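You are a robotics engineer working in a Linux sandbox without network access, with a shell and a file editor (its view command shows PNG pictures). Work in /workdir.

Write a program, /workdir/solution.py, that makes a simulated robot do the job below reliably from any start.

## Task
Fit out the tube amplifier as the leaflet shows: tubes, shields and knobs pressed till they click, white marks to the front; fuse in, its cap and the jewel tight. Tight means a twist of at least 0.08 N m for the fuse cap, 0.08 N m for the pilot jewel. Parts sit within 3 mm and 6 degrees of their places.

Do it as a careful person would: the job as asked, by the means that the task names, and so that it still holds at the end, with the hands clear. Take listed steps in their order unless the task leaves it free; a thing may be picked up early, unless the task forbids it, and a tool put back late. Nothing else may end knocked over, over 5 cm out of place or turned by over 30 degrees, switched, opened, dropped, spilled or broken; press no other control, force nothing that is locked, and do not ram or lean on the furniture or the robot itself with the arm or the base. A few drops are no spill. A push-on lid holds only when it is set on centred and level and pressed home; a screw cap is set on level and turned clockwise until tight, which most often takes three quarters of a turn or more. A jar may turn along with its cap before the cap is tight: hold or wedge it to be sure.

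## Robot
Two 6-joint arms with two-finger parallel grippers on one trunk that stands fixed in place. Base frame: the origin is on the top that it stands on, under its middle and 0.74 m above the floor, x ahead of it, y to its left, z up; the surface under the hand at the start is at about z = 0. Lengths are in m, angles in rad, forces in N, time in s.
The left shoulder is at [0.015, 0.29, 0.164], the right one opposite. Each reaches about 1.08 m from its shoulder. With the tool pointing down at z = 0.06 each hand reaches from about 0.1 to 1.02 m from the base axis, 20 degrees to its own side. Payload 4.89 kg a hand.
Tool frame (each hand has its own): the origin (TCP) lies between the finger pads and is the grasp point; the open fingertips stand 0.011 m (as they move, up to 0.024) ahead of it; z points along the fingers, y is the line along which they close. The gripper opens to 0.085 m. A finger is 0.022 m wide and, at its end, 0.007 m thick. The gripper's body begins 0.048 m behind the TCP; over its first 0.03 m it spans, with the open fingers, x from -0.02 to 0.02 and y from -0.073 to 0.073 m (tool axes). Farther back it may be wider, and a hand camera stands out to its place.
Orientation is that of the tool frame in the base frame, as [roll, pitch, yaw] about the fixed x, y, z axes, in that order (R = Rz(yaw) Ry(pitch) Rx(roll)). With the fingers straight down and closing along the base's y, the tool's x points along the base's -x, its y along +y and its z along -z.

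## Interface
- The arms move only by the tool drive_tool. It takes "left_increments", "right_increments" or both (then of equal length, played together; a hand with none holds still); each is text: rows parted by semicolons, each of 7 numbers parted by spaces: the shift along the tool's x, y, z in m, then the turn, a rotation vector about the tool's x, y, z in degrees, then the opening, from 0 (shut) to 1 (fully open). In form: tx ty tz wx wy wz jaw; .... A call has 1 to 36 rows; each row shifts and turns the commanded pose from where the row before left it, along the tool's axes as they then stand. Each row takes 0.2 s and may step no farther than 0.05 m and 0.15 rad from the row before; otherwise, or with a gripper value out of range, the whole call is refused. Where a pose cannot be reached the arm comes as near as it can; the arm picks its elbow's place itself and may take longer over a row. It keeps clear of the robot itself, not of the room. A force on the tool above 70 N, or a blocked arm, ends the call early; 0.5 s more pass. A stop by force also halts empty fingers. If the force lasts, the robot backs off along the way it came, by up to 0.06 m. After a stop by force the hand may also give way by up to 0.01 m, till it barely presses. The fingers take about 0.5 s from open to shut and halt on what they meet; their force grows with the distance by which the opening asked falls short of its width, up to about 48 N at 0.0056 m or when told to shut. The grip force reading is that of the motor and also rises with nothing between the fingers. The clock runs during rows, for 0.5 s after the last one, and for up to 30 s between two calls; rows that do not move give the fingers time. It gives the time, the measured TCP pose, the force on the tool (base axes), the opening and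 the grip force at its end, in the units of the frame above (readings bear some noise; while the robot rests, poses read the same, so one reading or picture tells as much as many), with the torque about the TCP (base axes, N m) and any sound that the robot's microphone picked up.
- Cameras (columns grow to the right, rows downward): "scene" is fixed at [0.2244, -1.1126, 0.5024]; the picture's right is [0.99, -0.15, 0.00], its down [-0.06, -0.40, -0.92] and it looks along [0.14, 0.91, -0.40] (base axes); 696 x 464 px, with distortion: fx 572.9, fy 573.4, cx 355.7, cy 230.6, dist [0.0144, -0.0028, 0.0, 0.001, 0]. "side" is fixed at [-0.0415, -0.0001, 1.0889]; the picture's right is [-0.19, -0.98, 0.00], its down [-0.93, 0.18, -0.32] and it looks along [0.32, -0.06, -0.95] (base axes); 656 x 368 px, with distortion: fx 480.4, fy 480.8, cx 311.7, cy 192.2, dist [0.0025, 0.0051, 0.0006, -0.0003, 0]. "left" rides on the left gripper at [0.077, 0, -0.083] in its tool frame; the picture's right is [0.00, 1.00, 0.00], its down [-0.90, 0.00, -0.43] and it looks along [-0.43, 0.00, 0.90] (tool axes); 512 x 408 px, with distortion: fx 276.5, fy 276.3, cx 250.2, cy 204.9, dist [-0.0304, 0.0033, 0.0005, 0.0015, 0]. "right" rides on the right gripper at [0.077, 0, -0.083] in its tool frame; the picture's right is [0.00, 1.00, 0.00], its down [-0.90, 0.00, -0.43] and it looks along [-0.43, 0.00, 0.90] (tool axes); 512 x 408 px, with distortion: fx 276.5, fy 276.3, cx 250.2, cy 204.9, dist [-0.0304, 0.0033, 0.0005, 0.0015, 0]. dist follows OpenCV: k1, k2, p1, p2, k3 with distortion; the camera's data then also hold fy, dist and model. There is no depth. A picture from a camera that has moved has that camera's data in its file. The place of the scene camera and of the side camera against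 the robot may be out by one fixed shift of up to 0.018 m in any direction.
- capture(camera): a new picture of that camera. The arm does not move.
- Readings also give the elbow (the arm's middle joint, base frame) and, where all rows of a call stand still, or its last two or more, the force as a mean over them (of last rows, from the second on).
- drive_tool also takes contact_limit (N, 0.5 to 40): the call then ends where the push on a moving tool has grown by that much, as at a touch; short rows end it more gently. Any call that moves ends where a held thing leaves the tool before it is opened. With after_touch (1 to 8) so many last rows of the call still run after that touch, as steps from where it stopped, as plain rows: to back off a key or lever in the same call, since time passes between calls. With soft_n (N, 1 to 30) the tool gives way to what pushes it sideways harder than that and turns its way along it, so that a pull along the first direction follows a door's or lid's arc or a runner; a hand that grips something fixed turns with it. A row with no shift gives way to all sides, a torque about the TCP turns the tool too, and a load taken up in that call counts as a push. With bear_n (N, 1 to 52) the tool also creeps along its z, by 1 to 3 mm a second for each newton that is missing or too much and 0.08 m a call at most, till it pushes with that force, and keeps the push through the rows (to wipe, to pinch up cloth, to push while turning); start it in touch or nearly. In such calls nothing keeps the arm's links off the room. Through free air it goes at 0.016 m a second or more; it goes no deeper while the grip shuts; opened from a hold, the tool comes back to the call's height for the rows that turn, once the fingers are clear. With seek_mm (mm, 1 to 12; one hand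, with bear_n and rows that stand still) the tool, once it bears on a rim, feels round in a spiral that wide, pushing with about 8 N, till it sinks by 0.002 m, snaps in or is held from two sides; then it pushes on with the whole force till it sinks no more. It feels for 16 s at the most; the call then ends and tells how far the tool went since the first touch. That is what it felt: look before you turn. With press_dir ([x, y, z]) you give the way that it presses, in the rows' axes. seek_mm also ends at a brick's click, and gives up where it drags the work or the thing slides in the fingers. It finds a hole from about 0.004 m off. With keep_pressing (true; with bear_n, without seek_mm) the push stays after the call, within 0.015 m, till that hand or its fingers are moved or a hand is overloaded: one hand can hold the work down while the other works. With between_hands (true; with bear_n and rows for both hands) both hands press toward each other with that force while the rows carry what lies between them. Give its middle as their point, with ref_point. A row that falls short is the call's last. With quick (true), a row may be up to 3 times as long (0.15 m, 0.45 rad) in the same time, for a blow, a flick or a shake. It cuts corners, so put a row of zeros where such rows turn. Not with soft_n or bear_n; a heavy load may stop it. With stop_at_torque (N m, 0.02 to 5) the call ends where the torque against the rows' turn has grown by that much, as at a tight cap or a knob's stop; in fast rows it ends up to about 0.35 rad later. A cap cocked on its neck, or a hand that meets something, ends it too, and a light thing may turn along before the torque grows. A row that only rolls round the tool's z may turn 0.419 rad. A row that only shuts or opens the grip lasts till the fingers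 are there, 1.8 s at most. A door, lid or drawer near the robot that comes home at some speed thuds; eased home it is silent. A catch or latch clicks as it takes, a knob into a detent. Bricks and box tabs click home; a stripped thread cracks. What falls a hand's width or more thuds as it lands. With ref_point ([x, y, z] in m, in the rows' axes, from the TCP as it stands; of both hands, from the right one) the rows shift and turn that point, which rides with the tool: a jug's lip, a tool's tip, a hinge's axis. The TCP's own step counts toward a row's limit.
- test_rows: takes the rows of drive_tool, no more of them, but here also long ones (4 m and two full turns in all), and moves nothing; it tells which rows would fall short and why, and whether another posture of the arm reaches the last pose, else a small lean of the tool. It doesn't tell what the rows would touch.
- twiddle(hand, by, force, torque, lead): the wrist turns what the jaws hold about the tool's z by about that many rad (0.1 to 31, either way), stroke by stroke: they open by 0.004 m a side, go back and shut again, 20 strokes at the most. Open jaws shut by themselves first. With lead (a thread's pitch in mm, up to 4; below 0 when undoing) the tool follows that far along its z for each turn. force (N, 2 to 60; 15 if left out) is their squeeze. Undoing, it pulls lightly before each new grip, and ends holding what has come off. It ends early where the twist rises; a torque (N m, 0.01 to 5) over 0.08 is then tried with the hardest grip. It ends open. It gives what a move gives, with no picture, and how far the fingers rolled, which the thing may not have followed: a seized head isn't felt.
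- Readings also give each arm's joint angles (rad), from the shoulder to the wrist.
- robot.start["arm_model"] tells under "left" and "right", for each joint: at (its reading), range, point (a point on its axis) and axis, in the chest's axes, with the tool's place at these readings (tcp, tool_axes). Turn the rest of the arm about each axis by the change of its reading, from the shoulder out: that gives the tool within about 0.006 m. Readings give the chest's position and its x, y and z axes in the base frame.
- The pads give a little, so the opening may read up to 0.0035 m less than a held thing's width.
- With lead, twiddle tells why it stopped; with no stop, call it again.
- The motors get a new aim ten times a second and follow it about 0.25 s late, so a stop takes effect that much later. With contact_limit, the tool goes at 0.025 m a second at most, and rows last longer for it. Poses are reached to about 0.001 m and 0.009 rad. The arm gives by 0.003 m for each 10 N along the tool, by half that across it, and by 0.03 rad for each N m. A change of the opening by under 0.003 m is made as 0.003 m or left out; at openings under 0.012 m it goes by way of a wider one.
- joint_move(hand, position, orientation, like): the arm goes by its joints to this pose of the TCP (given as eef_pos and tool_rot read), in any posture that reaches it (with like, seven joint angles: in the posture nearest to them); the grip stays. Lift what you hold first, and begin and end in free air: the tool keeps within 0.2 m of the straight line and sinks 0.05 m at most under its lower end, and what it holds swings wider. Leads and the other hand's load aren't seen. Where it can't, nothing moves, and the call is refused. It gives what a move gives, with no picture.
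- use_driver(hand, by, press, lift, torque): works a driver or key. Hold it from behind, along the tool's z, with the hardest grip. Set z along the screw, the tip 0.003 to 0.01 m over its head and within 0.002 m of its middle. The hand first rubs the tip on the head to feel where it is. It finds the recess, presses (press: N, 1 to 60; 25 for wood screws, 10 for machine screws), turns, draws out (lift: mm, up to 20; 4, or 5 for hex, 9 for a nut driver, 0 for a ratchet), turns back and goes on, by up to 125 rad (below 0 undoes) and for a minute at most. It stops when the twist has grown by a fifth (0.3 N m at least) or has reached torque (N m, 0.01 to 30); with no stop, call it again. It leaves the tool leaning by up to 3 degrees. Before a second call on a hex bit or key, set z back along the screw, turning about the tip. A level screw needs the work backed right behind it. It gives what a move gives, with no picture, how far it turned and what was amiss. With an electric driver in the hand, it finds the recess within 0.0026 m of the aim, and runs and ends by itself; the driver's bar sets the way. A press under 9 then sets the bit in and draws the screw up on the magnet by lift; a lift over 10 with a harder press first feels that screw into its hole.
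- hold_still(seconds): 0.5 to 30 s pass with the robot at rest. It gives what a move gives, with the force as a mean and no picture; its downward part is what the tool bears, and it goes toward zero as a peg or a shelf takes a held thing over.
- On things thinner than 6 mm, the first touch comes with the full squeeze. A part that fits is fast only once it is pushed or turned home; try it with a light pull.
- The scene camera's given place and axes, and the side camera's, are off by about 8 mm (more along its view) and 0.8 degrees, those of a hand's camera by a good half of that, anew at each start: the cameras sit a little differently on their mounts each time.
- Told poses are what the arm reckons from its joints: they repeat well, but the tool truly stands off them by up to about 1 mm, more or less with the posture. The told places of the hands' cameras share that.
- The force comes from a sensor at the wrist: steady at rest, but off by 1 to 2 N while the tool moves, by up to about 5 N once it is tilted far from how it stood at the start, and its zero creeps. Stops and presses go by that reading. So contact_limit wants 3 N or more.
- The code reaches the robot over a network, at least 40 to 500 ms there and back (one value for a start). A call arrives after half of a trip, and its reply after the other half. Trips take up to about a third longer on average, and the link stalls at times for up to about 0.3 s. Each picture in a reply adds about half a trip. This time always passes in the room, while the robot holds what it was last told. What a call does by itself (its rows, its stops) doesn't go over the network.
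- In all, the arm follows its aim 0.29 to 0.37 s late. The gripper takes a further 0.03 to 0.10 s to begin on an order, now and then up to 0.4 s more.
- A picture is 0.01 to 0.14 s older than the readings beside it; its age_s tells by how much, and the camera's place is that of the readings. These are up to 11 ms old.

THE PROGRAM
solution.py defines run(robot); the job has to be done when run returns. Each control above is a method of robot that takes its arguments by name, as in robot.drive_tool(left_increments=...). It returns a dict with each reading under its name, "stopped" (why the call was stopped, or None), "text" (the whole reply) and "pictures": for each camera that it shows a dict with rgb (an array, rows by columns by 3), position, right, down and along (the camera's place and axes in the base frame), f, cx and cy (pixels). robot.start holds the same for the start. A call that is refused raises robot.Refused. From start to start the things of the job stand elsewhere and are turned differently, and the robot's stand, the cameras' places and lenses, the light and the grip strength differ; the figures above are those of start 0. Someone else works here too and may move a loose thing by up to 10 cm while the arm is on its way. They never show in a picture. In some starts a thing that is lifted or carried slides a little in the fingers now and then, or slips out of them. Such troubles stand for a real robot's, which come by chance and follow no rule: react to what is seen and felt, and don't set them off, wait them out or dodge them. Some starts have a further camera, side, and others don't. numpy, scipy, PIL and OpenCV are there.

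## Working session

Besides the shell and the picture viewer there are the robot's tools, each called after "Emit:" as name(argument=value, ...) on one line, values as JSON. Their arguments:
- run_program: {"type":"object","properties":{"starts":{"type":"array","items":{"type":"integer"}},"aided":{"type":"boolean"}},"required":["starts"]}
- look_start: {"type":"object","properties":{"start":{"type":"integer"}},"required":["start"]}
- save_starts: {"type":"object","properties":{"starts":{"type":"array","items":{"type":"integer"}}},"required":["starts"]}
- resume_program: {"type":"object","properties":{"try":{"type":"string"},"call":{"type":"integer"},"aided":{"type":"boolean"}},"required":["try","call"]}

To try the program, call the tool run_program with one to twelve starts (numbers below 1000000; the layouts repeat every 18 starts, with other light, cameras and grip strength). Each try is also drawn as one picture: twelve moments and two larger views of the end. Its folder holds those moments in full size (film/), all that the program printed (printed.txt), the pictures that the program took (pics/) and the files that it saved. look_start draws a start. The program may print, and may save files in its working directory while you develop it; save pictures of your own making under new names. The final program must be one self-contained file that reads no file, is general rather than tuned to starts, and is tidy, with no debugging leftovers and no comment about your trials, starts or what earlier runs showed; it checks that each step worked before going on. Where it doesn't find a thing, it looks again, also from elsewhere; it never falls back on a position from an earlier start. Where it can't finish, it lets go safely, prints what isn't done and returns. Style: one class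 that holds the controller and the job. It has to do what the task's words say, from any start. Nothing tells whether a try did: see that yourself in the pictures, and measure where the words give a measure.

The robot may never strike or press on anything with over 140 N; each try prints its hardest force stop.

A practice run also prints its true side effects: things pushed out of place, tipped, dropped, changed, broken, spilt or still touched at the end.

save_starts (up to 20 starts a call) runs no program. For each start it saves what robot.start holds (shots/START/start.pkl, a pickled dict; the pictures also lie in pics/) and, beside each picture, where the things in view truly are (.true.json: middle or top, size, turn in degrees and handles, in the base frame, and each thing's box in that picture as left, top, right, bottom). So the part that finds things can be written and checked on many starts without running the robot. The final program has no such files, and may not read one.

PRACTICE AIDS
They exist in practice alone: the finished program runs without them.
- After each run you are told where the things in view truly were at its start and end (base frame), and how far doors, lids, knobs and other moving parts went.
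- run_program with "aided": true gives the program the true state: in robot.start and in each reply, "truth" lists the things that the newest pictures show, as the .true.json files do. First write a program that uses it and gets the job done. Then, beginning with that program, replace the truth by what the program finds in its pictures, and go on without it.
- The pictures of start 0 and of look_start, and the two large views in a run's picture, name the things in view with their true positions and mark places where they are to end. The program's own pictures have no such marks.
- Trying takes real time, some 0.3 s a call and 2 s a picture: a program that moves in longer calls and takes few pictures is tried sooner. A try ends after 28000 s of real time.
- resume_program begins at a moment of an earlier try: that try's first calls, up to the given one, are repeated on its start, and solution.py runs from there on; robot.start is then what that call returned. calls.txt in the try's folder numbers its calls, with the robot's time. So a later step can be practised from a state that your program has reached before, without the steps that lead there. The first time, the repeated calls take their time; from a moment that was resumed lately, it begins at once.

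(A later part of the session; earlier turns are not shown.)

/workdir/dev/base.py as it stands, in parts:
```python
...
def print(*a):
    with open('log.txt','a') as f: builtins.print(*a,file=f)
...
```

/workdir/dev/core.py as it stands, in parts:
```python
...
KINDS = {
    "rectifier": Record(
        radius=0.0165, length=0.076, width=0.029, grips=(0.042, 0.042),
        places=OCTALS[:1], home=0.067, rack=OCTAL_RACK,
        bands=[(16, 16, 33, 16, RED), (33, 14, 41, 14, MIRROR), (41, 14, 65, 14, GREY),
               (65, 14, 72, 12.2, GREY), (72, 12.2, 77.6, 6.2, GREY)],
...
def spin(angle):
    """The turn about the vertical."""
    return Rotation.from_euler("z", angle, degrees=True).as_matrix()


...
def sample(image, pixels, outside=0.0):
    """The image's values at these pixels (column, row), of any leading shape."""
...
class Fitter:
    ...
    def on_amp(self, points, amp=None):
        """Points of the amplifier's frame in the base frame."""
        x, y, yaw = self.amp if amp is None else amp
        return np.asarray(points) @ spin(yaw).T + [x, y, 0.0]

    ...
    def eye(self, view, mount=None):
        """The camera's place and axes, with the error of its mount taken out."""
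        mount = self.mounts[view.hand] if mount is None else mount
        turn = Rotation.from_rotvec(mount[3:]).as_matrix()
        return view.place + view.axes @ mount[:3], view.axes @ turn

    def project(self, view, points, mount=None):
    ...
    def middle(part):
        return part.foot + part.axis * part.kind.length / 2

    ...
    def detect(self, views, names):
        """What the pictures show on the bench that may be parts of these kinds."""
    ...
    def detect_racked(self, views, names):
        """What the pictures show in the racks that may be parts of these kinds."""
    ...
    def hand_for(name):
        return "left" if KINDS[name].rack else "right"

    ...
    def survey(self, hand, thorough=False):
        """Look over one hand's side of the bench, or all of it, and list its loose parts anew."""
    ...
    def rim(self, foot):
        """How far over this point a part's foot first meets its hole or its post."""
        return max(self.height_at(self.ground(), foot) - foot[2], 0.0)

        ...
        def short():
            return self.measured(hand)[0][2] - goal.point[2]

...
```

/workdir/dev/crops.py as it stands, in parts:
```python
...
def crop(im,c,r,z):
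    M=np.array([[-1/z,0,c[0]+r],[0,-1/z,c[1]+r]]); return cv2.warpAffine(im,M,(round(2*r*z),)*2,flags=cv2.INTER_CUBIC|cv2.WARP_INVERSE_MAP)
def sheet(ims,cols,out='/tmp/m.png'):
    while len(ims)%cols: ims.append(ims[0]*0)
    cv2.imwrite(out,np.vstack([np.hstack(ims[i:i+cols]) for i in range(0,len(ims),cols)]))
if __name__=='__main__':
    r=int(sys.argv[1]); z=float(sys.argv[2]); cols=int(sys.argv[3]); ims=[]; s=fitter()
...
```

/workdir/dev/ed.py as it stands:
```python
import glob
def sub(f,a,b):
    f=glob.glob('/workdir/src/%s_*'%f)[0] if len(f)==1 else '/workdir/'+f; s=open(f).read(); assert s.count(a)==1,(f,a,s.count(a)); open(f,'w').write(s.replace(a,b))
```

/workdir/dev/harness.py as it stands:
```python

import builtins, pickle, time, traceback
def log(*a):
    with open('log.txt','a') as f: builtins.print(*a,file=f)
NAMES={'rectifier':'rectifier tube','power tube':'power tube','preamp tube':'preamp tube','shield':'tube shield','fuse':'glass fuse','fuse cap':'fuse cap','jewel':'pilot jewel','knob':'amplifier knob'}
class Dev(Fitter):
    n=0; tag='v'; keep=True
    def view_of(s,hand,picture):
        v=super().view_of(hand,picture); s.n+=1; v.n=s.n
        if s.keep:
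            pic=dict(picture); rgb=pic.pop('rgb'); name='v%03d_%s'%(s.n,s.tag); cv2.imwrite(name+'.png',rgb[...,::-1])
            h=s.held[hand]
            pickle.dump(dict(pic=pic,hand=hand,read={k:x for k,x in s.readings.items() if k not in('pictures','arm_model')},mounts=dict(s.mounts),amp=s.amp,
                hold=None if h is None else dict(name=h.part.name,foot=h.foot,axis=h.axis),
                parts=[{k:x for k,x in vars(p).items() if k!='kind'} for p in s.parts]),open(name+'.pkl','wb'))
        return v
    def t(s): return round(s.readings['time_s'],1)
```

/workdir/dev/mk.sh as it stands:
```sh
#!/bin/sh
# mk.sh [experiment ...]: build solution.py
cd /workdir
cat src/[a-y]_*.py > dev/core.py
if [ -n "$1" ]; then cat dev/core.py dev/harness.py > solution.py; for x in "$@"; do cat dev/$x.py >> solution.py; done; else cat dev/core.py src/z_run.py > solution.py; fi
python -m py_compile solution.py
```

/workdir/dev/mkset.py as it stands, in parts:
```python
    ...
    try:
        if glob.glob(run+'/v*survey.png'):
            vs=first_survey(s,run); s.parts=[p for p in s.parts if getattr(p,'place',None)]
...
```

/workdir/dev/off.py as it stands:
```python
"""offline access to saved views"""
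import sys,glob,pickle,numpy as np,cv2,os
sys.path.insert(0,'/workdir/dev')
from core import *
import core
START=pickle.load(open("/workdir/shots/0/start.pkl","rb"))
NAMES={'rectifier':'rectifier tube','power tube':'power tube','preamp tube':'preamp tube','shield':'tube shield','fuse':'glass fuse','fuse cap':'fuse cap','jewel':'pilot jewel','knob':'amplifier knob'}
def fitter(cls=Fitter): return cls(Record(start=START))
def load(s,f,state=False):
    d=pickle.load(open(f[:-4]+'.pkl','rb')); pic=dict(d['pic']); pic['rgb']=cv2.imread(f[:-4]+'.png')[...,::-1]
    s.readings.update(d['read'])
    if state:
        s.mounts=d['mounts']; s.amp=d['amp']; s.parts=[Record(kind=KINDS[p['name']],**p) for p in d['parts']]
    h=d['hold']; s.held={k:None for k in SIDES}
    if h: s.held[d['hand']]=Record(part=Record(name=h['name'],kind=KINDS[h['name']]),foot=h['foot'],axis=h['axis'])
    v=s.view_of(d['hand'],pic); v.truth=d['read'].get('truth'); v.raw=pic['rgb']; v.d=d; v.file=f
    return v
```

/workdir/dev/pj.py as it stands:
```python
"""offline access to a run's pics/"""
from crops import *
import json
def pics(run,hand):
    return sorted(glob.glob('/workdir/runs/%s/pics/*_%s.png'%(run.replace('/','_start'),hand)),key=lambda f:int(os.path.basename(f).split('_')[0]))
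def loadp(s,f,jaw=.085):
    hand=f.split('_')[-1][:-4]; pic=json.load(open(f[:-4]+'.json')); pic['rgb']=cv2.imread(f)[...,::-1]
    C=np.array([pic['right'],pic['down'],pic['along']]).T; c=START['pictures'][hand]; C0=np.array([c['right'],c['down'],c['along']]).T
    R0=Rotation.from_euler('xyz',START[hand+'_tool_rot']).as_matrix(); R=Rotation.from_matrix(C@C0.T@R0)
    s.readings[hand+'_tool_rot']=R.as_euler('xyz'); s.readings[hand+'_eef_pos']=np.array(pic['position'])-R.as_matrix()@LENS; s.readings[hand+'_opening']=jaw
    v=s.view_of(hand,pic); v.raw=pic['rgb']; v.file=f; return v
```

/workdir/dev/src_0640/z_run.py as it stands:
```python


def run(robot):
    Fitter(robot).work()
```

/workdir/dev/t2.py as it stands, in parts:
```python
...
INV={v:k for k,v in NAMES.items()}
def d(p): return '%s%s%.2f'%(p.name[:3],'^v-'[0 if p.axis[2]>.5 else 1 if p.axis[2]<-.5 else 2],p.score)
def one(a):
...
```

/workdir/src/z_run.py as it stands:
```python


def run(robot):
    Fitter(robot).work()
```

View /tmp/m.png

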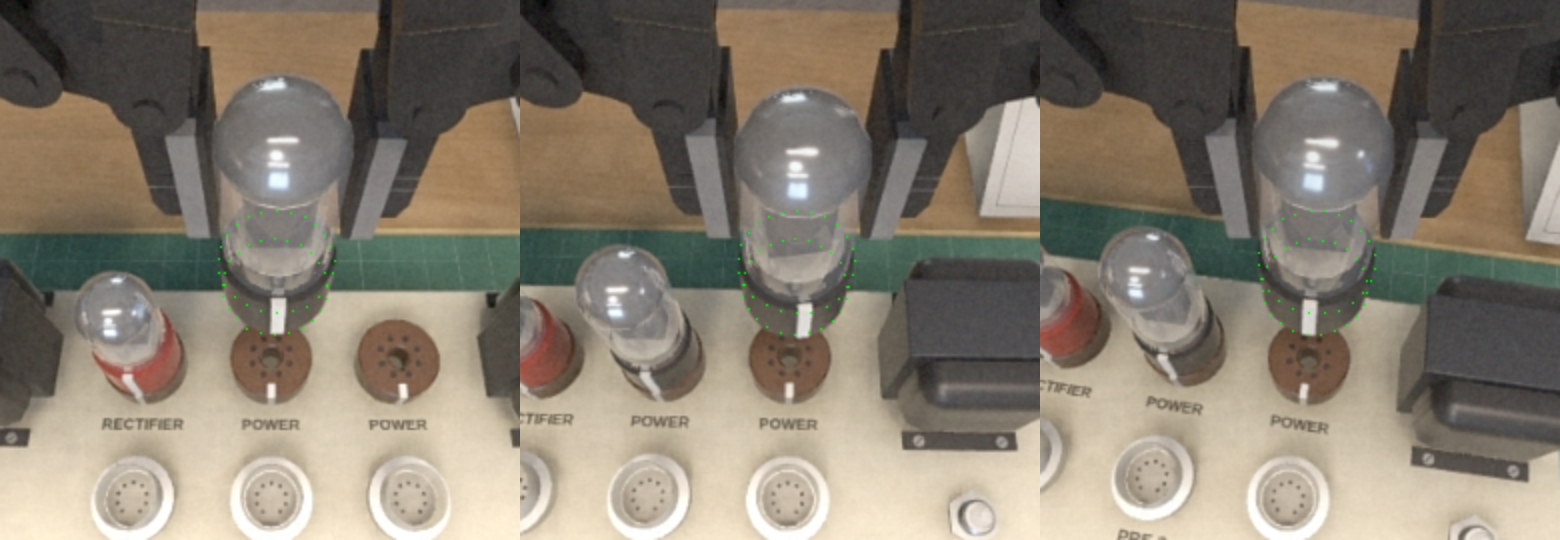

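```bash
cd /workdir/dev; cat > p.py <<'EOF'
import glob,re,collections,numpy as np
D=collections.defaultdict(list)
for f in sorted(glob.glob('../runs/0[23]*/log.txt')):
    name=None; seq=None
    for l in open(f):
        m=re.search(r'FIT (\w+ ?(?:tube|cap)?)',l)
        if m: name=m[1].strip()
        if ' insert [' in l:
            z=float(re.search(r'insert \[(.*?)\]',l)[1].split()[2]); seq=[]; D[name].append((f[8:-8].replace('_start','/'),seq))
        elif seq is not None:
            m=re.search(r'feel (True|False) \[(.*?)\]',l)
            if m: seq.append('%.1f'%(float(m[2].split()[2])-3))
            elif 'seek_mm' in l:
                m=re.search(r'\} \[(.*?)\]',l); seq.append('s%.1f%s'%(float(m[1].split()[2])-z,'H' if 'held' in l else 'C' if 'CLICK' in l else ''))
            elif 'mark v' in l and 'insert' in l or 'amp moved' in l: pass
            else: seq=None
for k,v in D.items():
    one=[float(s[0]) for r,s in v if len(s)==1]
    print(k,len(v),'direct',len(one),np.percentile(one,[0,10,50,90,100]).round(1) if one else '')
    print('    ',' | '.join(' '.join(s) for r,s in v if len(s)>1)[:1300])
EOF
python p.py
```

```text
rectifier 38 direct 20 [0.9 1.2 1.3 1.6 3.4]
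     12.8 s0.6H | 13.1 s0.9H | 13.3 s1.2H | 11.5 s1.6H | 13.2 s1.3H | 13.7 s1.6H | 11.7 s1.5H | 11.5 s1.7H | 13.3 s1.4H | 12.2 s1.5H | 12.1 s0.5H | 13.3 s0.6H | 11.8 s1.7H | 7.8 s1.5H | 5.5 s1.4H | 11.4 s1.1H | 12.2 s1.7H | 13.5 s2.3H
power tube 74 direct 46 [0.9 1.1 1.4 1.8 3.2]
     13.2 s1.4H | 13.5 s1.2H | 11.9 s0.2H | 13.1 s-0.4H | 13.3 s1.1H | 17.7 s5.5H | 12.1 s1.6H | 13.5 s1.6H | 13.2 s1.4H | 5.9 s1.2 | 12.2 s1.3 | 12.5 s0.3H | 4.5 s3.9 16.1 s4.2H | 6.0 s0.3H | 12.8 s0.3 | 13.8 s1.6H | 11.9 s0.8 | 12.1 s0.2H | 10.2 s1.1H | 13.6 s1.1H | 11.9 s1.0 | 11.4 s0.3 | 13.2 s1.3H | 13.8 s0.3H | 13.2 s-0.3H | 12.5 s0.9 | 7.4 s0.1H | 15.8 s3.1H
preamp tube 108 direct 0 
     1.9 1.5 | 1.6 1.4 | 2.0 1.2 | 2.0 1.8 | 1.4 2.0 | 1.9 1.8 | 1.4 1.3 | 1.4 1.3 | 1.6 1.2 | 1.8 1.5 | 1.6 1.6 | 1.9 1.6 | 1.4 1.3 | 3.7 s0.3H | 1.5 1.5 | 1.6 1.3 | 10.2 s1.5H 1.1 | 10.1 s1.5H 1.1 | 3.7 s1.1H 0.9 | 10.0 s2.7H 0.8 | 5.7 s1.4H 1.0 | 1.4 1.0 | 10.2 s1.6H 1.1 | 9.2 s1.9H 1.0 | 1.4 1.5 | 9.4 s1.6H 1.5 | 1.2 1.3 | 1.5 1.2 | 1.4 1.1 | 1.8 1.4 | 10.2 s1.7H 1.1 | 4.0 s1.8H 1.2 | 3.4 1.1 | 4.4 s1.5H 1.2 | 4.6 s0.9H 1.1 | 6.3 s1.4H 1.3 | 1.6 1.2 | 1.6 1.2 | 6.0 s0.2H 1.2 | 1.7 1.0 | 10.6 s1.2H 1.0 | 10.1 s1.6H 1.1 | 1.5 1.8 | 3.8 s1.8H 1.6 | 11.0 s0.0H | 1.5 1.7 | 1.8 1.8 | 1.6 1.7 | 9.6 s1.6H 1.9 | 10.1 s1.6H 1.8 | 4.7 s0.6H 2.0 | 1.6 1.3 | 1.6 1.5 | 1.4 1.4 | 1.6 1.4 | 5.5 s1.5H 1.1 | 1.3 1.3 | 1.6 1.4 | 10.2 s1.8H 1.4 | 9.3 s1.7H 1.1 | 1.2 1.4 | 3.1 1.2 | 1.5 1.1 | 1.7 1.7 | 7.6 s2.0H 1.5 | 1.7 1.6 | 1.2 1.2 | 9.8 s1.5H 1.2 | 1.3 1.2 | 1.8 1.6 | 1.4 1.7 | 10.7 s1.8H 1.4 | 9.6 s-0.7H | 10.1 s2.0H 1.5 | 10.3 s1.3H 1.5 | 1.6 1.3 | 1.6 1.2 | 1.0 1.1 | 1.5 1.4 | 6.1 s1.3H 1.2 | 0.7 1.3 | 1.5 0.8 | 2.8 0.8 | 1.5 0.9 | 1.9 2.1 | 1.8 2.1 | 10.7 s1.6H 2.2 | 1.4 1.4 | 1.4 1.4 | 1.5 1.4 | 1.6 0.8 | 12.1 s3.9H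 0.9 | 4.0 s3.8H 0.9 | 1.7 1.4 | 1.5 1.5 | 1.7 1.1 | 1.5 1.5 | 1.8 1.4 | 1.7 1.5 | 1.5 1.4 | 1.3 1.3 | 9.6 s1.7H 1.1 | 9.9 s0.5H | 10.2 s1.8H 1.9 | 11.1 s1.7H 2.0 | 2.7 1.1 | 6.3 
shield 105 direct 0 
     4.3 s1.3H 1.1 | 1.5 1.0 | 1.3 1.1 | 1.6 1.1 | 1.5 0.9 | 1.5 1.0 | 7.4 s1.4H 1.0 | 1.2 1.0 | 11.9 s1.8H 1.0 | 10.6 s1.3H 1.3 | 11.3 s1.3H 1.1 | 1.4 1.2 | 1.3 1.3 | 7.1 s1.3H 1.3 | 5.1 s1.7H 1.1 | 4.7 s1.4H 1.1 | 11.8 s1.6H 1.0 | 1.4 1.1 | 1.4 1.0 | 1.2 1.0 | 1.7 1.4 | 1.4 1.3 | 1.5 1.0 | 1.5 1.1 | 0.9 1.0 | 1.6 1.2 | 11.4 s1.2H 1.1 | 1.3 1.0 | 5.6 s5.4H 1.0 | 1.1 1.3 | 12.7 s2.6H 0.9 | 1.1 1.4 | 11.6 s1.4H 1.4 | 1.6 1.3 | 11.4 s1.5H 1.3 | 1.4 1.2 | 1.3 1.3 | 1.4 1.4 | 1.8 1.4 | 1.8 0.5 | 5.4 s1.2H 0.7 | 1.3 0.6 | 1.5 1.1 | 1.4 1.1 | 1.8 1.2 | 3.1 1.0 | 1.3 0.9 | 1.3 1.1 | 1.6 1.1 | 5.2 s1.5H 1.2 | 1.4 1.0 | 1.5 0.9 | 1.1 1.0 | 1.3 1.0 | 1.0 1.0 | 1.5 1.0 | 1.4 0.9 | 0.1 -0.3 | 1.5 0.9 | 1.8 1.0 | 12.9 s2.8H 0.8 | 11.4 s1.3H 0.9 | 2.1 1.2 | 1.2 1.1 | 1.6 1.1 | 1.4 0.6 | 1.2 0.4 | 1.7 0.7 | 11.3 s1.9H 1.4 | 1.5 1.2 | 1.4 1.3 | 1.6 0.7 | 1.4 0.5 | 1.4 0.4 | 4.0 s1.7H 1.4 | 1.6 1.5 | 11.6 s1.4H 1.5 | 1.2 1.3 | 1.4 1.3 | 7.2 s3.9H 1.3 | 11.2 s-0.2H -0.5 | 1.3 0.9 | 11.4 s1.4H 0.8 | 3.2 0.8 | 1.9 1.1 | 1.3 1.1 | 1.3 1.1 | 1.2 1.1 | 1.4 1.0 | 1.5 0.9 | 1.6 0.3 | 11.2 s1.1H 0.2 | 1.3 0.2 | 1.5 1.1 | 1.4 1.1 | 1.5 1.2 | 1.4 1.1 | 1.3 0.9 | 11.1 s1.3H 1.3 | 1.5 0.8 | 1.2 0.9 | 1.3 0.7 | 4.8 s1.4H 1.1 | 1.4 0.9 | 1.6 1.0
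fuse 33 direct 19 [-1.1 -0.4  0.   0.3  1.4]
     17.9 s-0.2H | 18.1 s0.0H | 17.4 s-0.8H | 16.8 s-0.4H | 18.1 s0.2H | 17.3 s-0.7H | 17.6 s-0.1H | 18.1 s0.0H | 17.9 s-0.1H | 17.5 s-0.2H | 12.2 s-0.4H | 18.0 s-0.2H | 17.7 s-0.2H | 17.3 s-0.7H
fuse cap 55 direct 9 [1.2 1.4 1.5 3.  3.2]
     4.9 s1.4H | 4.9 s1.7 | 4.9 s1.4 | 5.1 s1.4H | 4.8 s1.4 | 5.0 s1.4H | 5.1 s1.9H | 5.2 s4.9 5.2 s1.4 | 4.9 s1.4H | 4.8 s1.5H | 5.0 s1.7H | 4.7 s1.3H | 5.0 s1.7H | 4.7 s1.4 | 4.7 s0.7H | 5.3 s1.7H | 5.1 s1.3H | 5.1 s1.7 | 4.9 s0.7H | 4.7 s1.1H | 5.1 s4.9 5.1 s1.5 | 5.1 s1.3H | 5.1 s1.4 | 5.2 s1.7H | 4.5 s1.1H | 5.1 s5.0 5.2 s4.9 5.2 s1.6H | 5.0 s1.4H | 5.1 s1.5H | 5.0 s1.4H | 5.2 s1.6H | 4.8 s1.3H | 5.0 s1.7H
jewel 50 direct 23 [0.9 1.  1.4 2.7 2.7]
     4.9 s1.3H | 4.2 s1.3H | 5.2 s1.0H | 4.2 s1.3H | 3.9 s1.2H | 4.3 s1.0H | 4.9 s1.3H | 4.7 s1.4H | 4.0 s1.1H | 4.0 s1.5H | 4.9 s1.2H | 4.5 s1.1H | 4.3 s1.2H | 4.4 s0.9H | 3.9 s1.0H | 5.0 s1.5H
knob 147 direct 39 [0.6 0.7 0.9 1.2 1.2]
     10.5 s0.6H | 9.4 s0.8H | 9.4 s0.7H | 9.3 s1.1H | 8.6 s1.0H | 9.3 s0.7H | 9.4 s1.0H | 9.2 s0.7H | 10.4 s1.0H | 9.6 s0.7H | 8.8 s0.9H | 9.0 s0.6H | 10.4 s1.0H | 10.4 s0.9H | 10.8 s1.0H | 10.4 s0.9H | 10.4 s0.7H | 9.5 s1.1H | 10.5 s0.8H | 10.1 s2.1H | 9.3 s1.1H | 10.3 s1.0H | 9.9 s0.9H | 10.3 s0.6H | 9.7 s0.9H | 9.5 s0.8H | 10.0 s0.8H | 9.1 s0.8H | 10.6 s0.6H | 3.8 s1.3H | 10.0 s0.9H | 9.2 s0.7H | 9.2 s1.0H | 9.7 s0.6H | 10.4 s0.9H | 8.4 s-0.1H | 10.0 s1.0H | 9.0 s0.8H | 9.1 s0.7H | 10.3 s0.9H | 9.5 s0.6H | 4.1 s0.5H | 4.5 s0.6H | 10.4 s1.1H | 10.4 s0.9H | 9.8 s1.0H | 10.1 s0.9H | 10.3 s0.9H | 9.4 s1.1H | 9.4 s0.6H | 9.2 s0.4H | 9.0 s1.0H | 9.8 s0.8H | 9.3 s0.8H | 9.6 s1.3H | 9.2 s0.9H | 9.5 s1.2H | 9.8 s0.9H | 9.1 s0.8 | 6.2 s0.9H | 9.2 s0.5H | 10.4 s1.2H | 9.9 s0.6H | 8.1 s0.9H | 10.4 s0.8H | 7.3 s0.7H | 10.5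 s1.0H | 10.2 s0.6H | 9.3 s0.9H | 9.0 s0.7H | 9.8 s0.9H | 9.9 s1.1H | 9.8 s1.1H | 10.3 s1.1H | 9.2 s1.0H | 9.8 s0.9H | 10.4 s0.7H | 9.6 s0.7H | 9.2 s0.8H | 5.7 s0.9H | 9.4 s0.9H | 10.9 s1.4H | 10.0 s1.1H | 9.3 s0.8H | 9.8 s0.7H | 8.4 s0.8H | 10.3 s1.0H | 10.6 s1.0H | 8.8 s0.9H
```

```bash
cd /workdir/dev; python - <<'EOF'
from ed import sub
sub('h','''            if short() < near or "held" in stopped and entered:''','''            if short() < max(near, entry / 2) or "held" in stopped and entered:''')
EOF
for f in ../runs/0[23]*/log.txt; do case $f in *036_*|*037_*) continue;; esac; grep -B6 -A3 -E "slipped|left the tool|leaves the tool|heard: thud|was stopped" $f | grep -E "FIT|picked|insert|set down|slipped|thud|stopped|left" | cut -c1-170 | sed "s|^|$(basename $(dirname $f)) |"; done | head -50
```

```text
028_start64 1321.2 #768  picked True open 0.0201 foot [-0.3  0.  29.3]
028_start64 1321.2 #769  insert [248.  140.6  98.8] y-16 t0
028_start64 1321.2 #771    !! heard: thud
028_start64 1324.4 #771     {} [ 399.8 -102.2  208.6] y-100.2 F [ 0.1 -0.5 -0.5] Tz 0.02 e held thing left the tool; the commanded pose is now the measured one 
028_start64 1324.4 #771 TROUBLE RuntimeError('a move was stopped: stopped in row 10 (right hand): the held thing left the tool; the commanded pose is now the measured one') ['       
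031_start3   58.9 #37  picked True open 0.0205 foot [ 0.2  0.  50.5]
031_start3   61.1 #39    !! heard: thud
031_start3   79.7 #50  picked True open 0.0288 foot [ 0.2  0.  65.7]
031_start3   82.3 #52    !! heard: thud
031_start3  100.8 #63  picked True open 0.0295 foot [ 0.5  0.  82.3]
031_start3  103.1 #65    !! heard: thud
031_start3  121.8 #76  picked True open 0.0205 foot [ 0.4 -0.  50.5]
031_start3  123.9 #78    !! heard: thud
031_start3  142.5 #89  picked True open 0.0065 foot [ 0.7  0.  45.3]
031_start3  144.8 #91    !! heard: thud
031_start3  251.3 #146  picked True open 0.0202 foot [ 0.1  0.  29.2]
031_start3  253.7 #148    !! heard: thud
031_start3  271.5 #159  picked True open 0.0295 foot [ 0.7  0.  55.5]
031_start3  294.9 #172  picked True open 0.0202 foot [ 0.8 -0.  32.6]
031_start3  297.2 #174    !! heard: thud
031_start3  317.2 #185  picked True open 0.0212 foot [ 4.4  0.  29.7]
031_start3  320.0 #187    !! heard: thud
031_start3  346.2 #219  picked True open 0.0209 foot [-4.2  0.  31.6]
031_start3  348.3 #221    !! heard: thud
031_start3  366.9 #232  picked True open 0.0205 foot [ 0.4  0.  29.6]
031_start4   45.6 #37  picked True open 0.0205 foot [-0.8  0.  50.2]
031_start4   49.8 #42    !! heard: thud
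031_start4   63.5 #50  picked True open 0.0287 foot [-0.8  0.  65.7]
031_start4   65.8 #52    !! heard: thud
031_start4   80.7 #63  picked True open 0.0297 foot [-0.7  0.  82.1]
031_start4   82.8 #65    !! heard: thud
031_start4   84.7 #68    !! heard: thud
031_start4  110.5 #87  picked True open 0.0063 foot [ 0.  -0.  45.7]
031_start4  112.2 #89    !! heard: thud
031_start4  199.3 #144  picked True open 0.0201 foot [ 0.4  0.  30.1]
031_start4  201.7 #146    !! heard: thud
031_start4  216.3 #157  picked True open 0.0297 foot [ 0.2  0.  56.4]
031_start4  235.4 #170  picked True open 0.0208 foot [ 4.5  0.  30.1]
031_start4  237.7 #172    !! heard: thud
031_start4  254.3 #183  picked True open 0.0211 foot [ 0.7  0.  29.4]
031_start4  257.1 #185    !! heard: thud
031_start4  272.6 #196  picked True open 0.0208 foot [ 0.4  0.  29.8]
031_start4  274.5 #198    !! heard: thud
031_start4  290.3 #209  picked True open 0.0208 foot [-0.1  0.  30.4]
031_start4  292.0 #211    !! heard: thud
031_start5   53.3 #37  picked True open 0.0205 foot [-1.2 -0.  50.2]
031_start5   55.7 #39    !! heard: thud
031_start5   57.9 #42    !! heard: thud
031_start5   72.6 #50  picked True open 0.0288 foot [-0.7  0.  65.5]
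031_start5   77.1 #55    !! heard: thud, thud
```

```bash
cd /workdir/dev; for f in ../runs/0[23]*/log.txt; do case $f in *036_*|*037_*|*031_*) continue;; esac; grep -B8 -A16 -E "TROUBLE.*(slipped|left the tool)" $f | grep -E "FIT|picked|  *insert \[|set down|TROUBLE|survey|DONE" | cut -c1-130 | sed "s|^|$(basename $(dirname $f)) |"; grep -E "left the tool" $f | head -1 | cut -c1-70; done | head -60
```

```text
028_start64 1321.2 #768  picked True open 0.0201 foot [-0.3  0.  29.3]
028_start64 1321.2 #769  insert [248.  140.6  98.8] y-16 t0
028_start64 1324.4 #771 TROUBLE RuntimeError('a move was stopped: stopped in row 10 (right hand): the held thing left the tool; the commanded 
028_start64 1357.8 #791 survey right amp [0.309  0.0481 0.4705]
028_start64 1357.8 #791 FIT knob foot[ 248.1 -253.4   12. ] ax[0. 0. 1.] mark None sc 0.77 (-0.06, 0.031)
028_start64 1383.9 #806  picked True open 0.0209 foot [-0.4 -0.  30.1]
028_start64 1383.9 #807  insert [248.4  78.6  99.6] y0 t0
1324.4 #771     {} [ 399.8 -102.2  208.6] y-100.2 F [ 0.1 -0.5 -0.5] T
032_start76  445.3 #332 DONE shield
032_start76  452.4 #335 FIT fuse foot[244.  185.5  12. ] ax[0. 0. 1.] mark None sc 1.01 (-0.008, 0.132)
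032_start76  471.7 #348 TROUBLE RuntimeError('a move was stopped: stopped in row 4 (left hand): the held thing left the tool; the commanded po
032_start76  486.4 #360 survey left amp [ 0.3589 -0.0505  0.0345]
032_start76  486.4 #360 FIT fuse foot[243.8 184.4  12. ] ax[0. 0. 1.] mark None sc 1.00 (-0.008, 0.132)
032_start76  501.1 #372  picked True open 0.0063 foot [-0.4  0.  45.3]
032_start76  501.1 #373  insert [350.5  81.5 119.3] y0 t-0
032_start76  511.7 #380 DONE fuse
032_start76  517.5 #382 FIT fuse cap foot[ 502.9 -388.8   12. ] ax[0. 0. 1.] mark None sc 0.60 (-0.008, 0.132)
032_start76  538.6 #398  picked True open 0.0208 foot [ 8.3  0.  27.6]
 471.7 #348     {} [243.7 187.   87.2] y0.1 F [-0.5  0.2  0. ] Tz 0.01
032_start85 1703.2 #1246  picked True open 0.0198 foot [-0.3  0.  28.9]
032_start85 1703.2 #1247  insert [250.9  -3.6  98.4] y-166 t0
032_start85 1707.7 #1249 TROUBLE RuntimeError('a move was stopped: stopped in row 17 (right hand): the held thing left the tool; the commanded
032_start85 1725.3 #1261 survey right amp [ 0.3103 -0.0969 -0.2442]
032_start85 1725.3 #1261 FIT knob foot[ 454.8 -380.    12. ] ax[0. 0. 1.] mark None sc 0.77 (-0.06, 0.093)
032_start85 1745.7 #1276  picked True open 0.0205 foot [10.8 -0.  30.8]
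032_start85 1745.7 #1277  set down [ 416.6 -519.1   32.1] y30 t-30
1707.7 #1249     {} [ 454.3 -352.   302.5] y58.8 F [ 0.1 -0.4  0.2] Tz
035_start105  594.5 #390  picked True open 0.0291 foot [23.1  0.  40.8]
035_start105  594.5 #391  set down [ 456.9 -311.7   45. ] y-30 t-45
035_start105  596.7 #393 TROUBLE RuntimeError('a move was stopped: stopped in row 5 (right hand): the held thing left the tool; the commanded p
035_start105  613.6 #405 survey right amp [0.3587 0.0998 0.4602]
035_start105  613.6 #405 FIT shield foot[ 424.2 -148.8   27. ] ax[-0.07  1.    0.  ] mark None sc 0.87 (-0.002, 0.0)
035_start105  650.1 #426  picked True open 0.0288 foot [22.9 -0.  40.2]
035_start105  650.1 #427  set down [ 457.3 -311.9   44.6] y-30 t-45
 596.7 #393     {} [ 431.9 -174.9  142.3] y-78.9 F [-1.1  2.5 -0.6] Tz
```

```bash
cd /workdir/dev; cat > p.py <<'EOF'
from crops import *
ims=[]
for run,P in (('037_start113',(.264,-.08,.077)),('037_start124',(.303,-.069,.076)),('037_start130',(.344,-.209,.076)),('037_start141',(.324,-.065,.076)),('037_start141',(.302,.041,.076)),('037_start140',(.394,-.061,.079))):
    c=[]
    for f in sorted(glob.glob('../runs/%s/v*.png'%run))[-60:]:
        s=fitter(); v=load(s,f,True); p=s.project(v,np.array(P)); d=s.eye(v)[0]-P
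        if (p>50).all() and (p<[460,360]).all() and sample(v.open,p[None])[0]>.9: c.append((np.linalg.norm(d)/(d[2]/np.linalg.norm(d)),f,p,v))
    c.sort(key=lambda x:x[0])
    for x in (c[0],c[len(c)//4]): ims.append(crop(x[3].raw[...,::-1],x[2],50,2.5))
sheet(ims,6)
EOF
rm -f /tmp/m.png; python p.py
```

```text
(no output)
```

View /tmp/m.png

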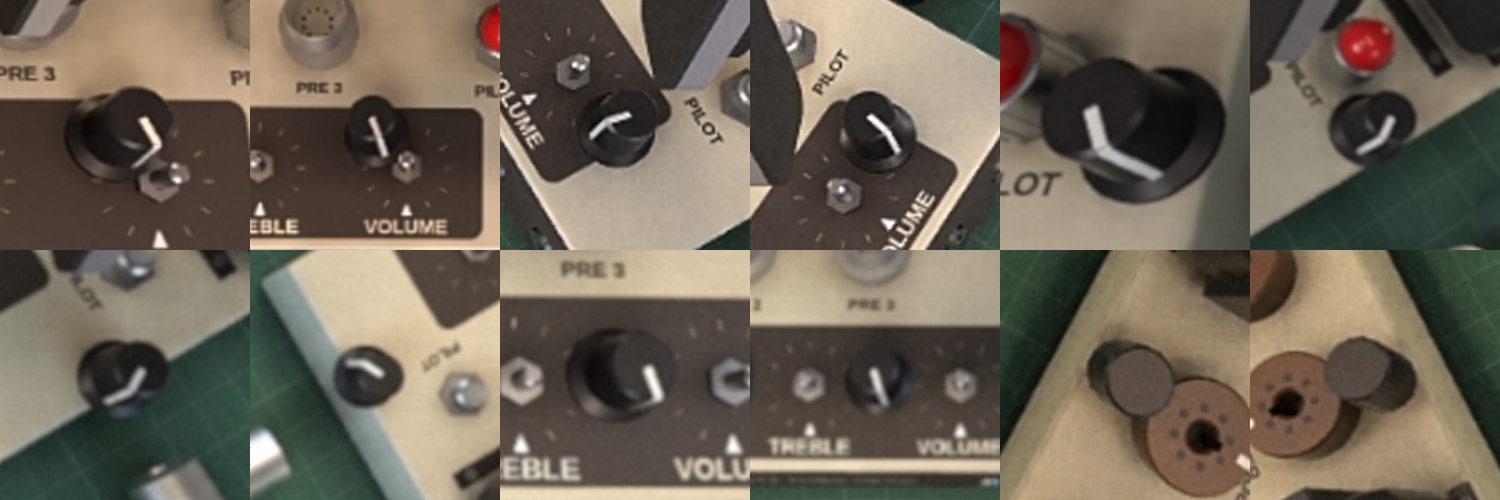

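```bash
cd /workdir/dev; cat > t4.py <<'EOF'
"""t4.py run-pattern...: every large survey after a drop, replayed; lists misses and false finds"""
from crops import *
from multiprocessing import Pool
INV={v:k for k,v in NAMES.items()}
def groups(run):
    G=[]; last=-9
    for f in sorted(glob.glob(run+'/v*survey.png')):
        n=int(os.path.basename(f)[1:4])
        if n!=last+1: G.append([])
        G[-1].append(f); last=n
    return G
def d(p): return '%s%s%.2f'%(p.name[:3]+p.name[5:6],'^v-'[0 if p.axis[2]>.5 else 1 if p.axis[2]<-.5 else 2],p.score)
def setup(files):
    s=fitter(); vs=[load(s,f,True) for f in files]; fitted=[p for p in s.parts if p.place is not None]; s.parts=fitted
    hand=vs[0].hand; names=[n for n in KINDS if s.hand_for(n)==hand and sum(p.name==n for p in fitted)<len(KINDS[n].places)]
    T={}
    for v in vs:
        for t in v.truth or []:
            if INV.get(t['name']) in names and all(np.linalg.norm(s.middle(p)-t['centre'])>.008 for p in fitted):
                T={k:x for k,x in T.items() if np.hypot(k[0]-t['centre'][0],k[1]-t['centre'][1])>.012}; T[tuple(t['centre'][:2])]=t
    return s,vs,names,list(T.values())
def one(files):
    s,vs,names,T=setup(files); F=s.detect_racked(vs,names)+s.detect(vs,names); out=[]; used=set()
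    for t in T:
        rel=(np.array(t['centre'])-s.on_amp([0,0,0]))@spin(s.amp[2]); n=INV[t['name']]
        near=sorted([(i,p) for i,p in enumerate(F) if np.linalg.norm(s.middle(p)[:2]-t['centre'][:2])<.022],key=lambda x:-x[1].score); used|={i for i,p in near}
        p=near[0][1] if near else None; err=0 if p is None else 1000*np.linalg.norm(s.middle(p)-t['centre'])
        bad=p is None or p.name!=n or err>5 or p.score<p.kind.scores[0]+.03
        if bad or rel[2]>.06 or (abs(rel[0])<.13 and abs(rel[1])<.205): out.append('%s%s T%d %s: %s/%.0f'%('!'*bad,n,t['tilt'],(rel*1000).round().astype(int),p and d(p),err))
    other=sorted([p for i,p in enumerate(F) if i not in used and p.score>p.kind.scores[0]-.05],key=lambda p:-p.score)
    return '%s/%s n%d %s | %s'%(files[0].split('/')[2].replace('_start','/'),os.path.basename(files[0])[1:4],len(vs),'; '.join(out),' '.join(d(p)+str(((s.middle(p)-s.on_amp([0,0,0]))*1000).astype(int)) for p in other[:2]))
if __name__=='__main__':
    jobs=[]
    for a in sys.argv[1:]:
        a,_,at=a.partition(':')
        for run in sorted(glob.glob('../runs/'+a.replace('/','_start'))):
            G=groups(run); jobs+=[g for g in G if int(os.path.basename(g[0])[1:4])==int(at)] if at else [max(G[::-1],key=len)]
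    for line in Pool(2).imap(one,jobs): print(line)
EOF
sh mk.sh; time python t4.py '036*' '037*'
```

```text
Shell command timed out.
Tool interaction exceeded 880.0 seconds.
```

```bash

```

```text
(no output)
```

```bash
cd /workdir; pkill -f t4.py; ps aux | grep python | head; ls; ls src dev; wc -l src/*.py solution.py; cat dev/mk.sh
```

```text
agent     5197  0.0  0.0   1368   320 ?        R    09:15   0:00 grep python
__pycache__
dev
pics
runs
shots
solution.py
src
start0
tabl.py
dev:
a.py
ba.py
base.py
core.py
cr2.py
crops.py
e1.py
e10.py
e11.py
e12.py
e13.py
e14.py
e2.py
e3.py
e4.py
e5.py
e6.py
e7.py
e8.py
e9.py
ed.py
final_038.py
harness.py
lg.sh
mc.py
meas.py
meas2.py
mk.sh
mkset.py
mont.py
mp.py
off.py
ov.py
p.py
pj.py
recal.py
rs.py
sets
sm.sh
src_0640
sub.txt
sv.py
sweep.py
t1.py
t10.py
t2.py
t3.py
t4.py
t5.py
t6.py
t7.py
t8.py
t9.py
tp.py
vis.py
vw.py
x1.py
x2.py
x3.py
x4.py
x5.py
x6.py
x7.py

src:
a_head.py
b_motion.py
c_space.py
d_amp.py
e_parts.py
f_survey.py
g_plan.py
h_handle.py
i_job.py
z_run.py
   246 src/a_head.py
   213 src/b_motion.py
    83 src/c_space.py
   219 src/d_amp.py
   284 src/e_parts.py
   167 src/f_survey.py
   152 src/g_plan.py
   265 src/h_handle.py
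   106 src/i_job.py
     4 src/z_run.py
  1739 solution.py
  3478 total
#!/bin/sh
# mk.sh [experiment ...]: build solution.py
cd /workdir
cat src/[a-y]_*.py > dev/core.py
if [ -n "$1" ]; then cat dev/core.py dev/harness.py > solution.py; for x in "$@"; do cat dev/$x.py >> solution.py; done; else cat dev/core.py src/z_run.py > solution.py; fi
python -m py_compile solution.py
```

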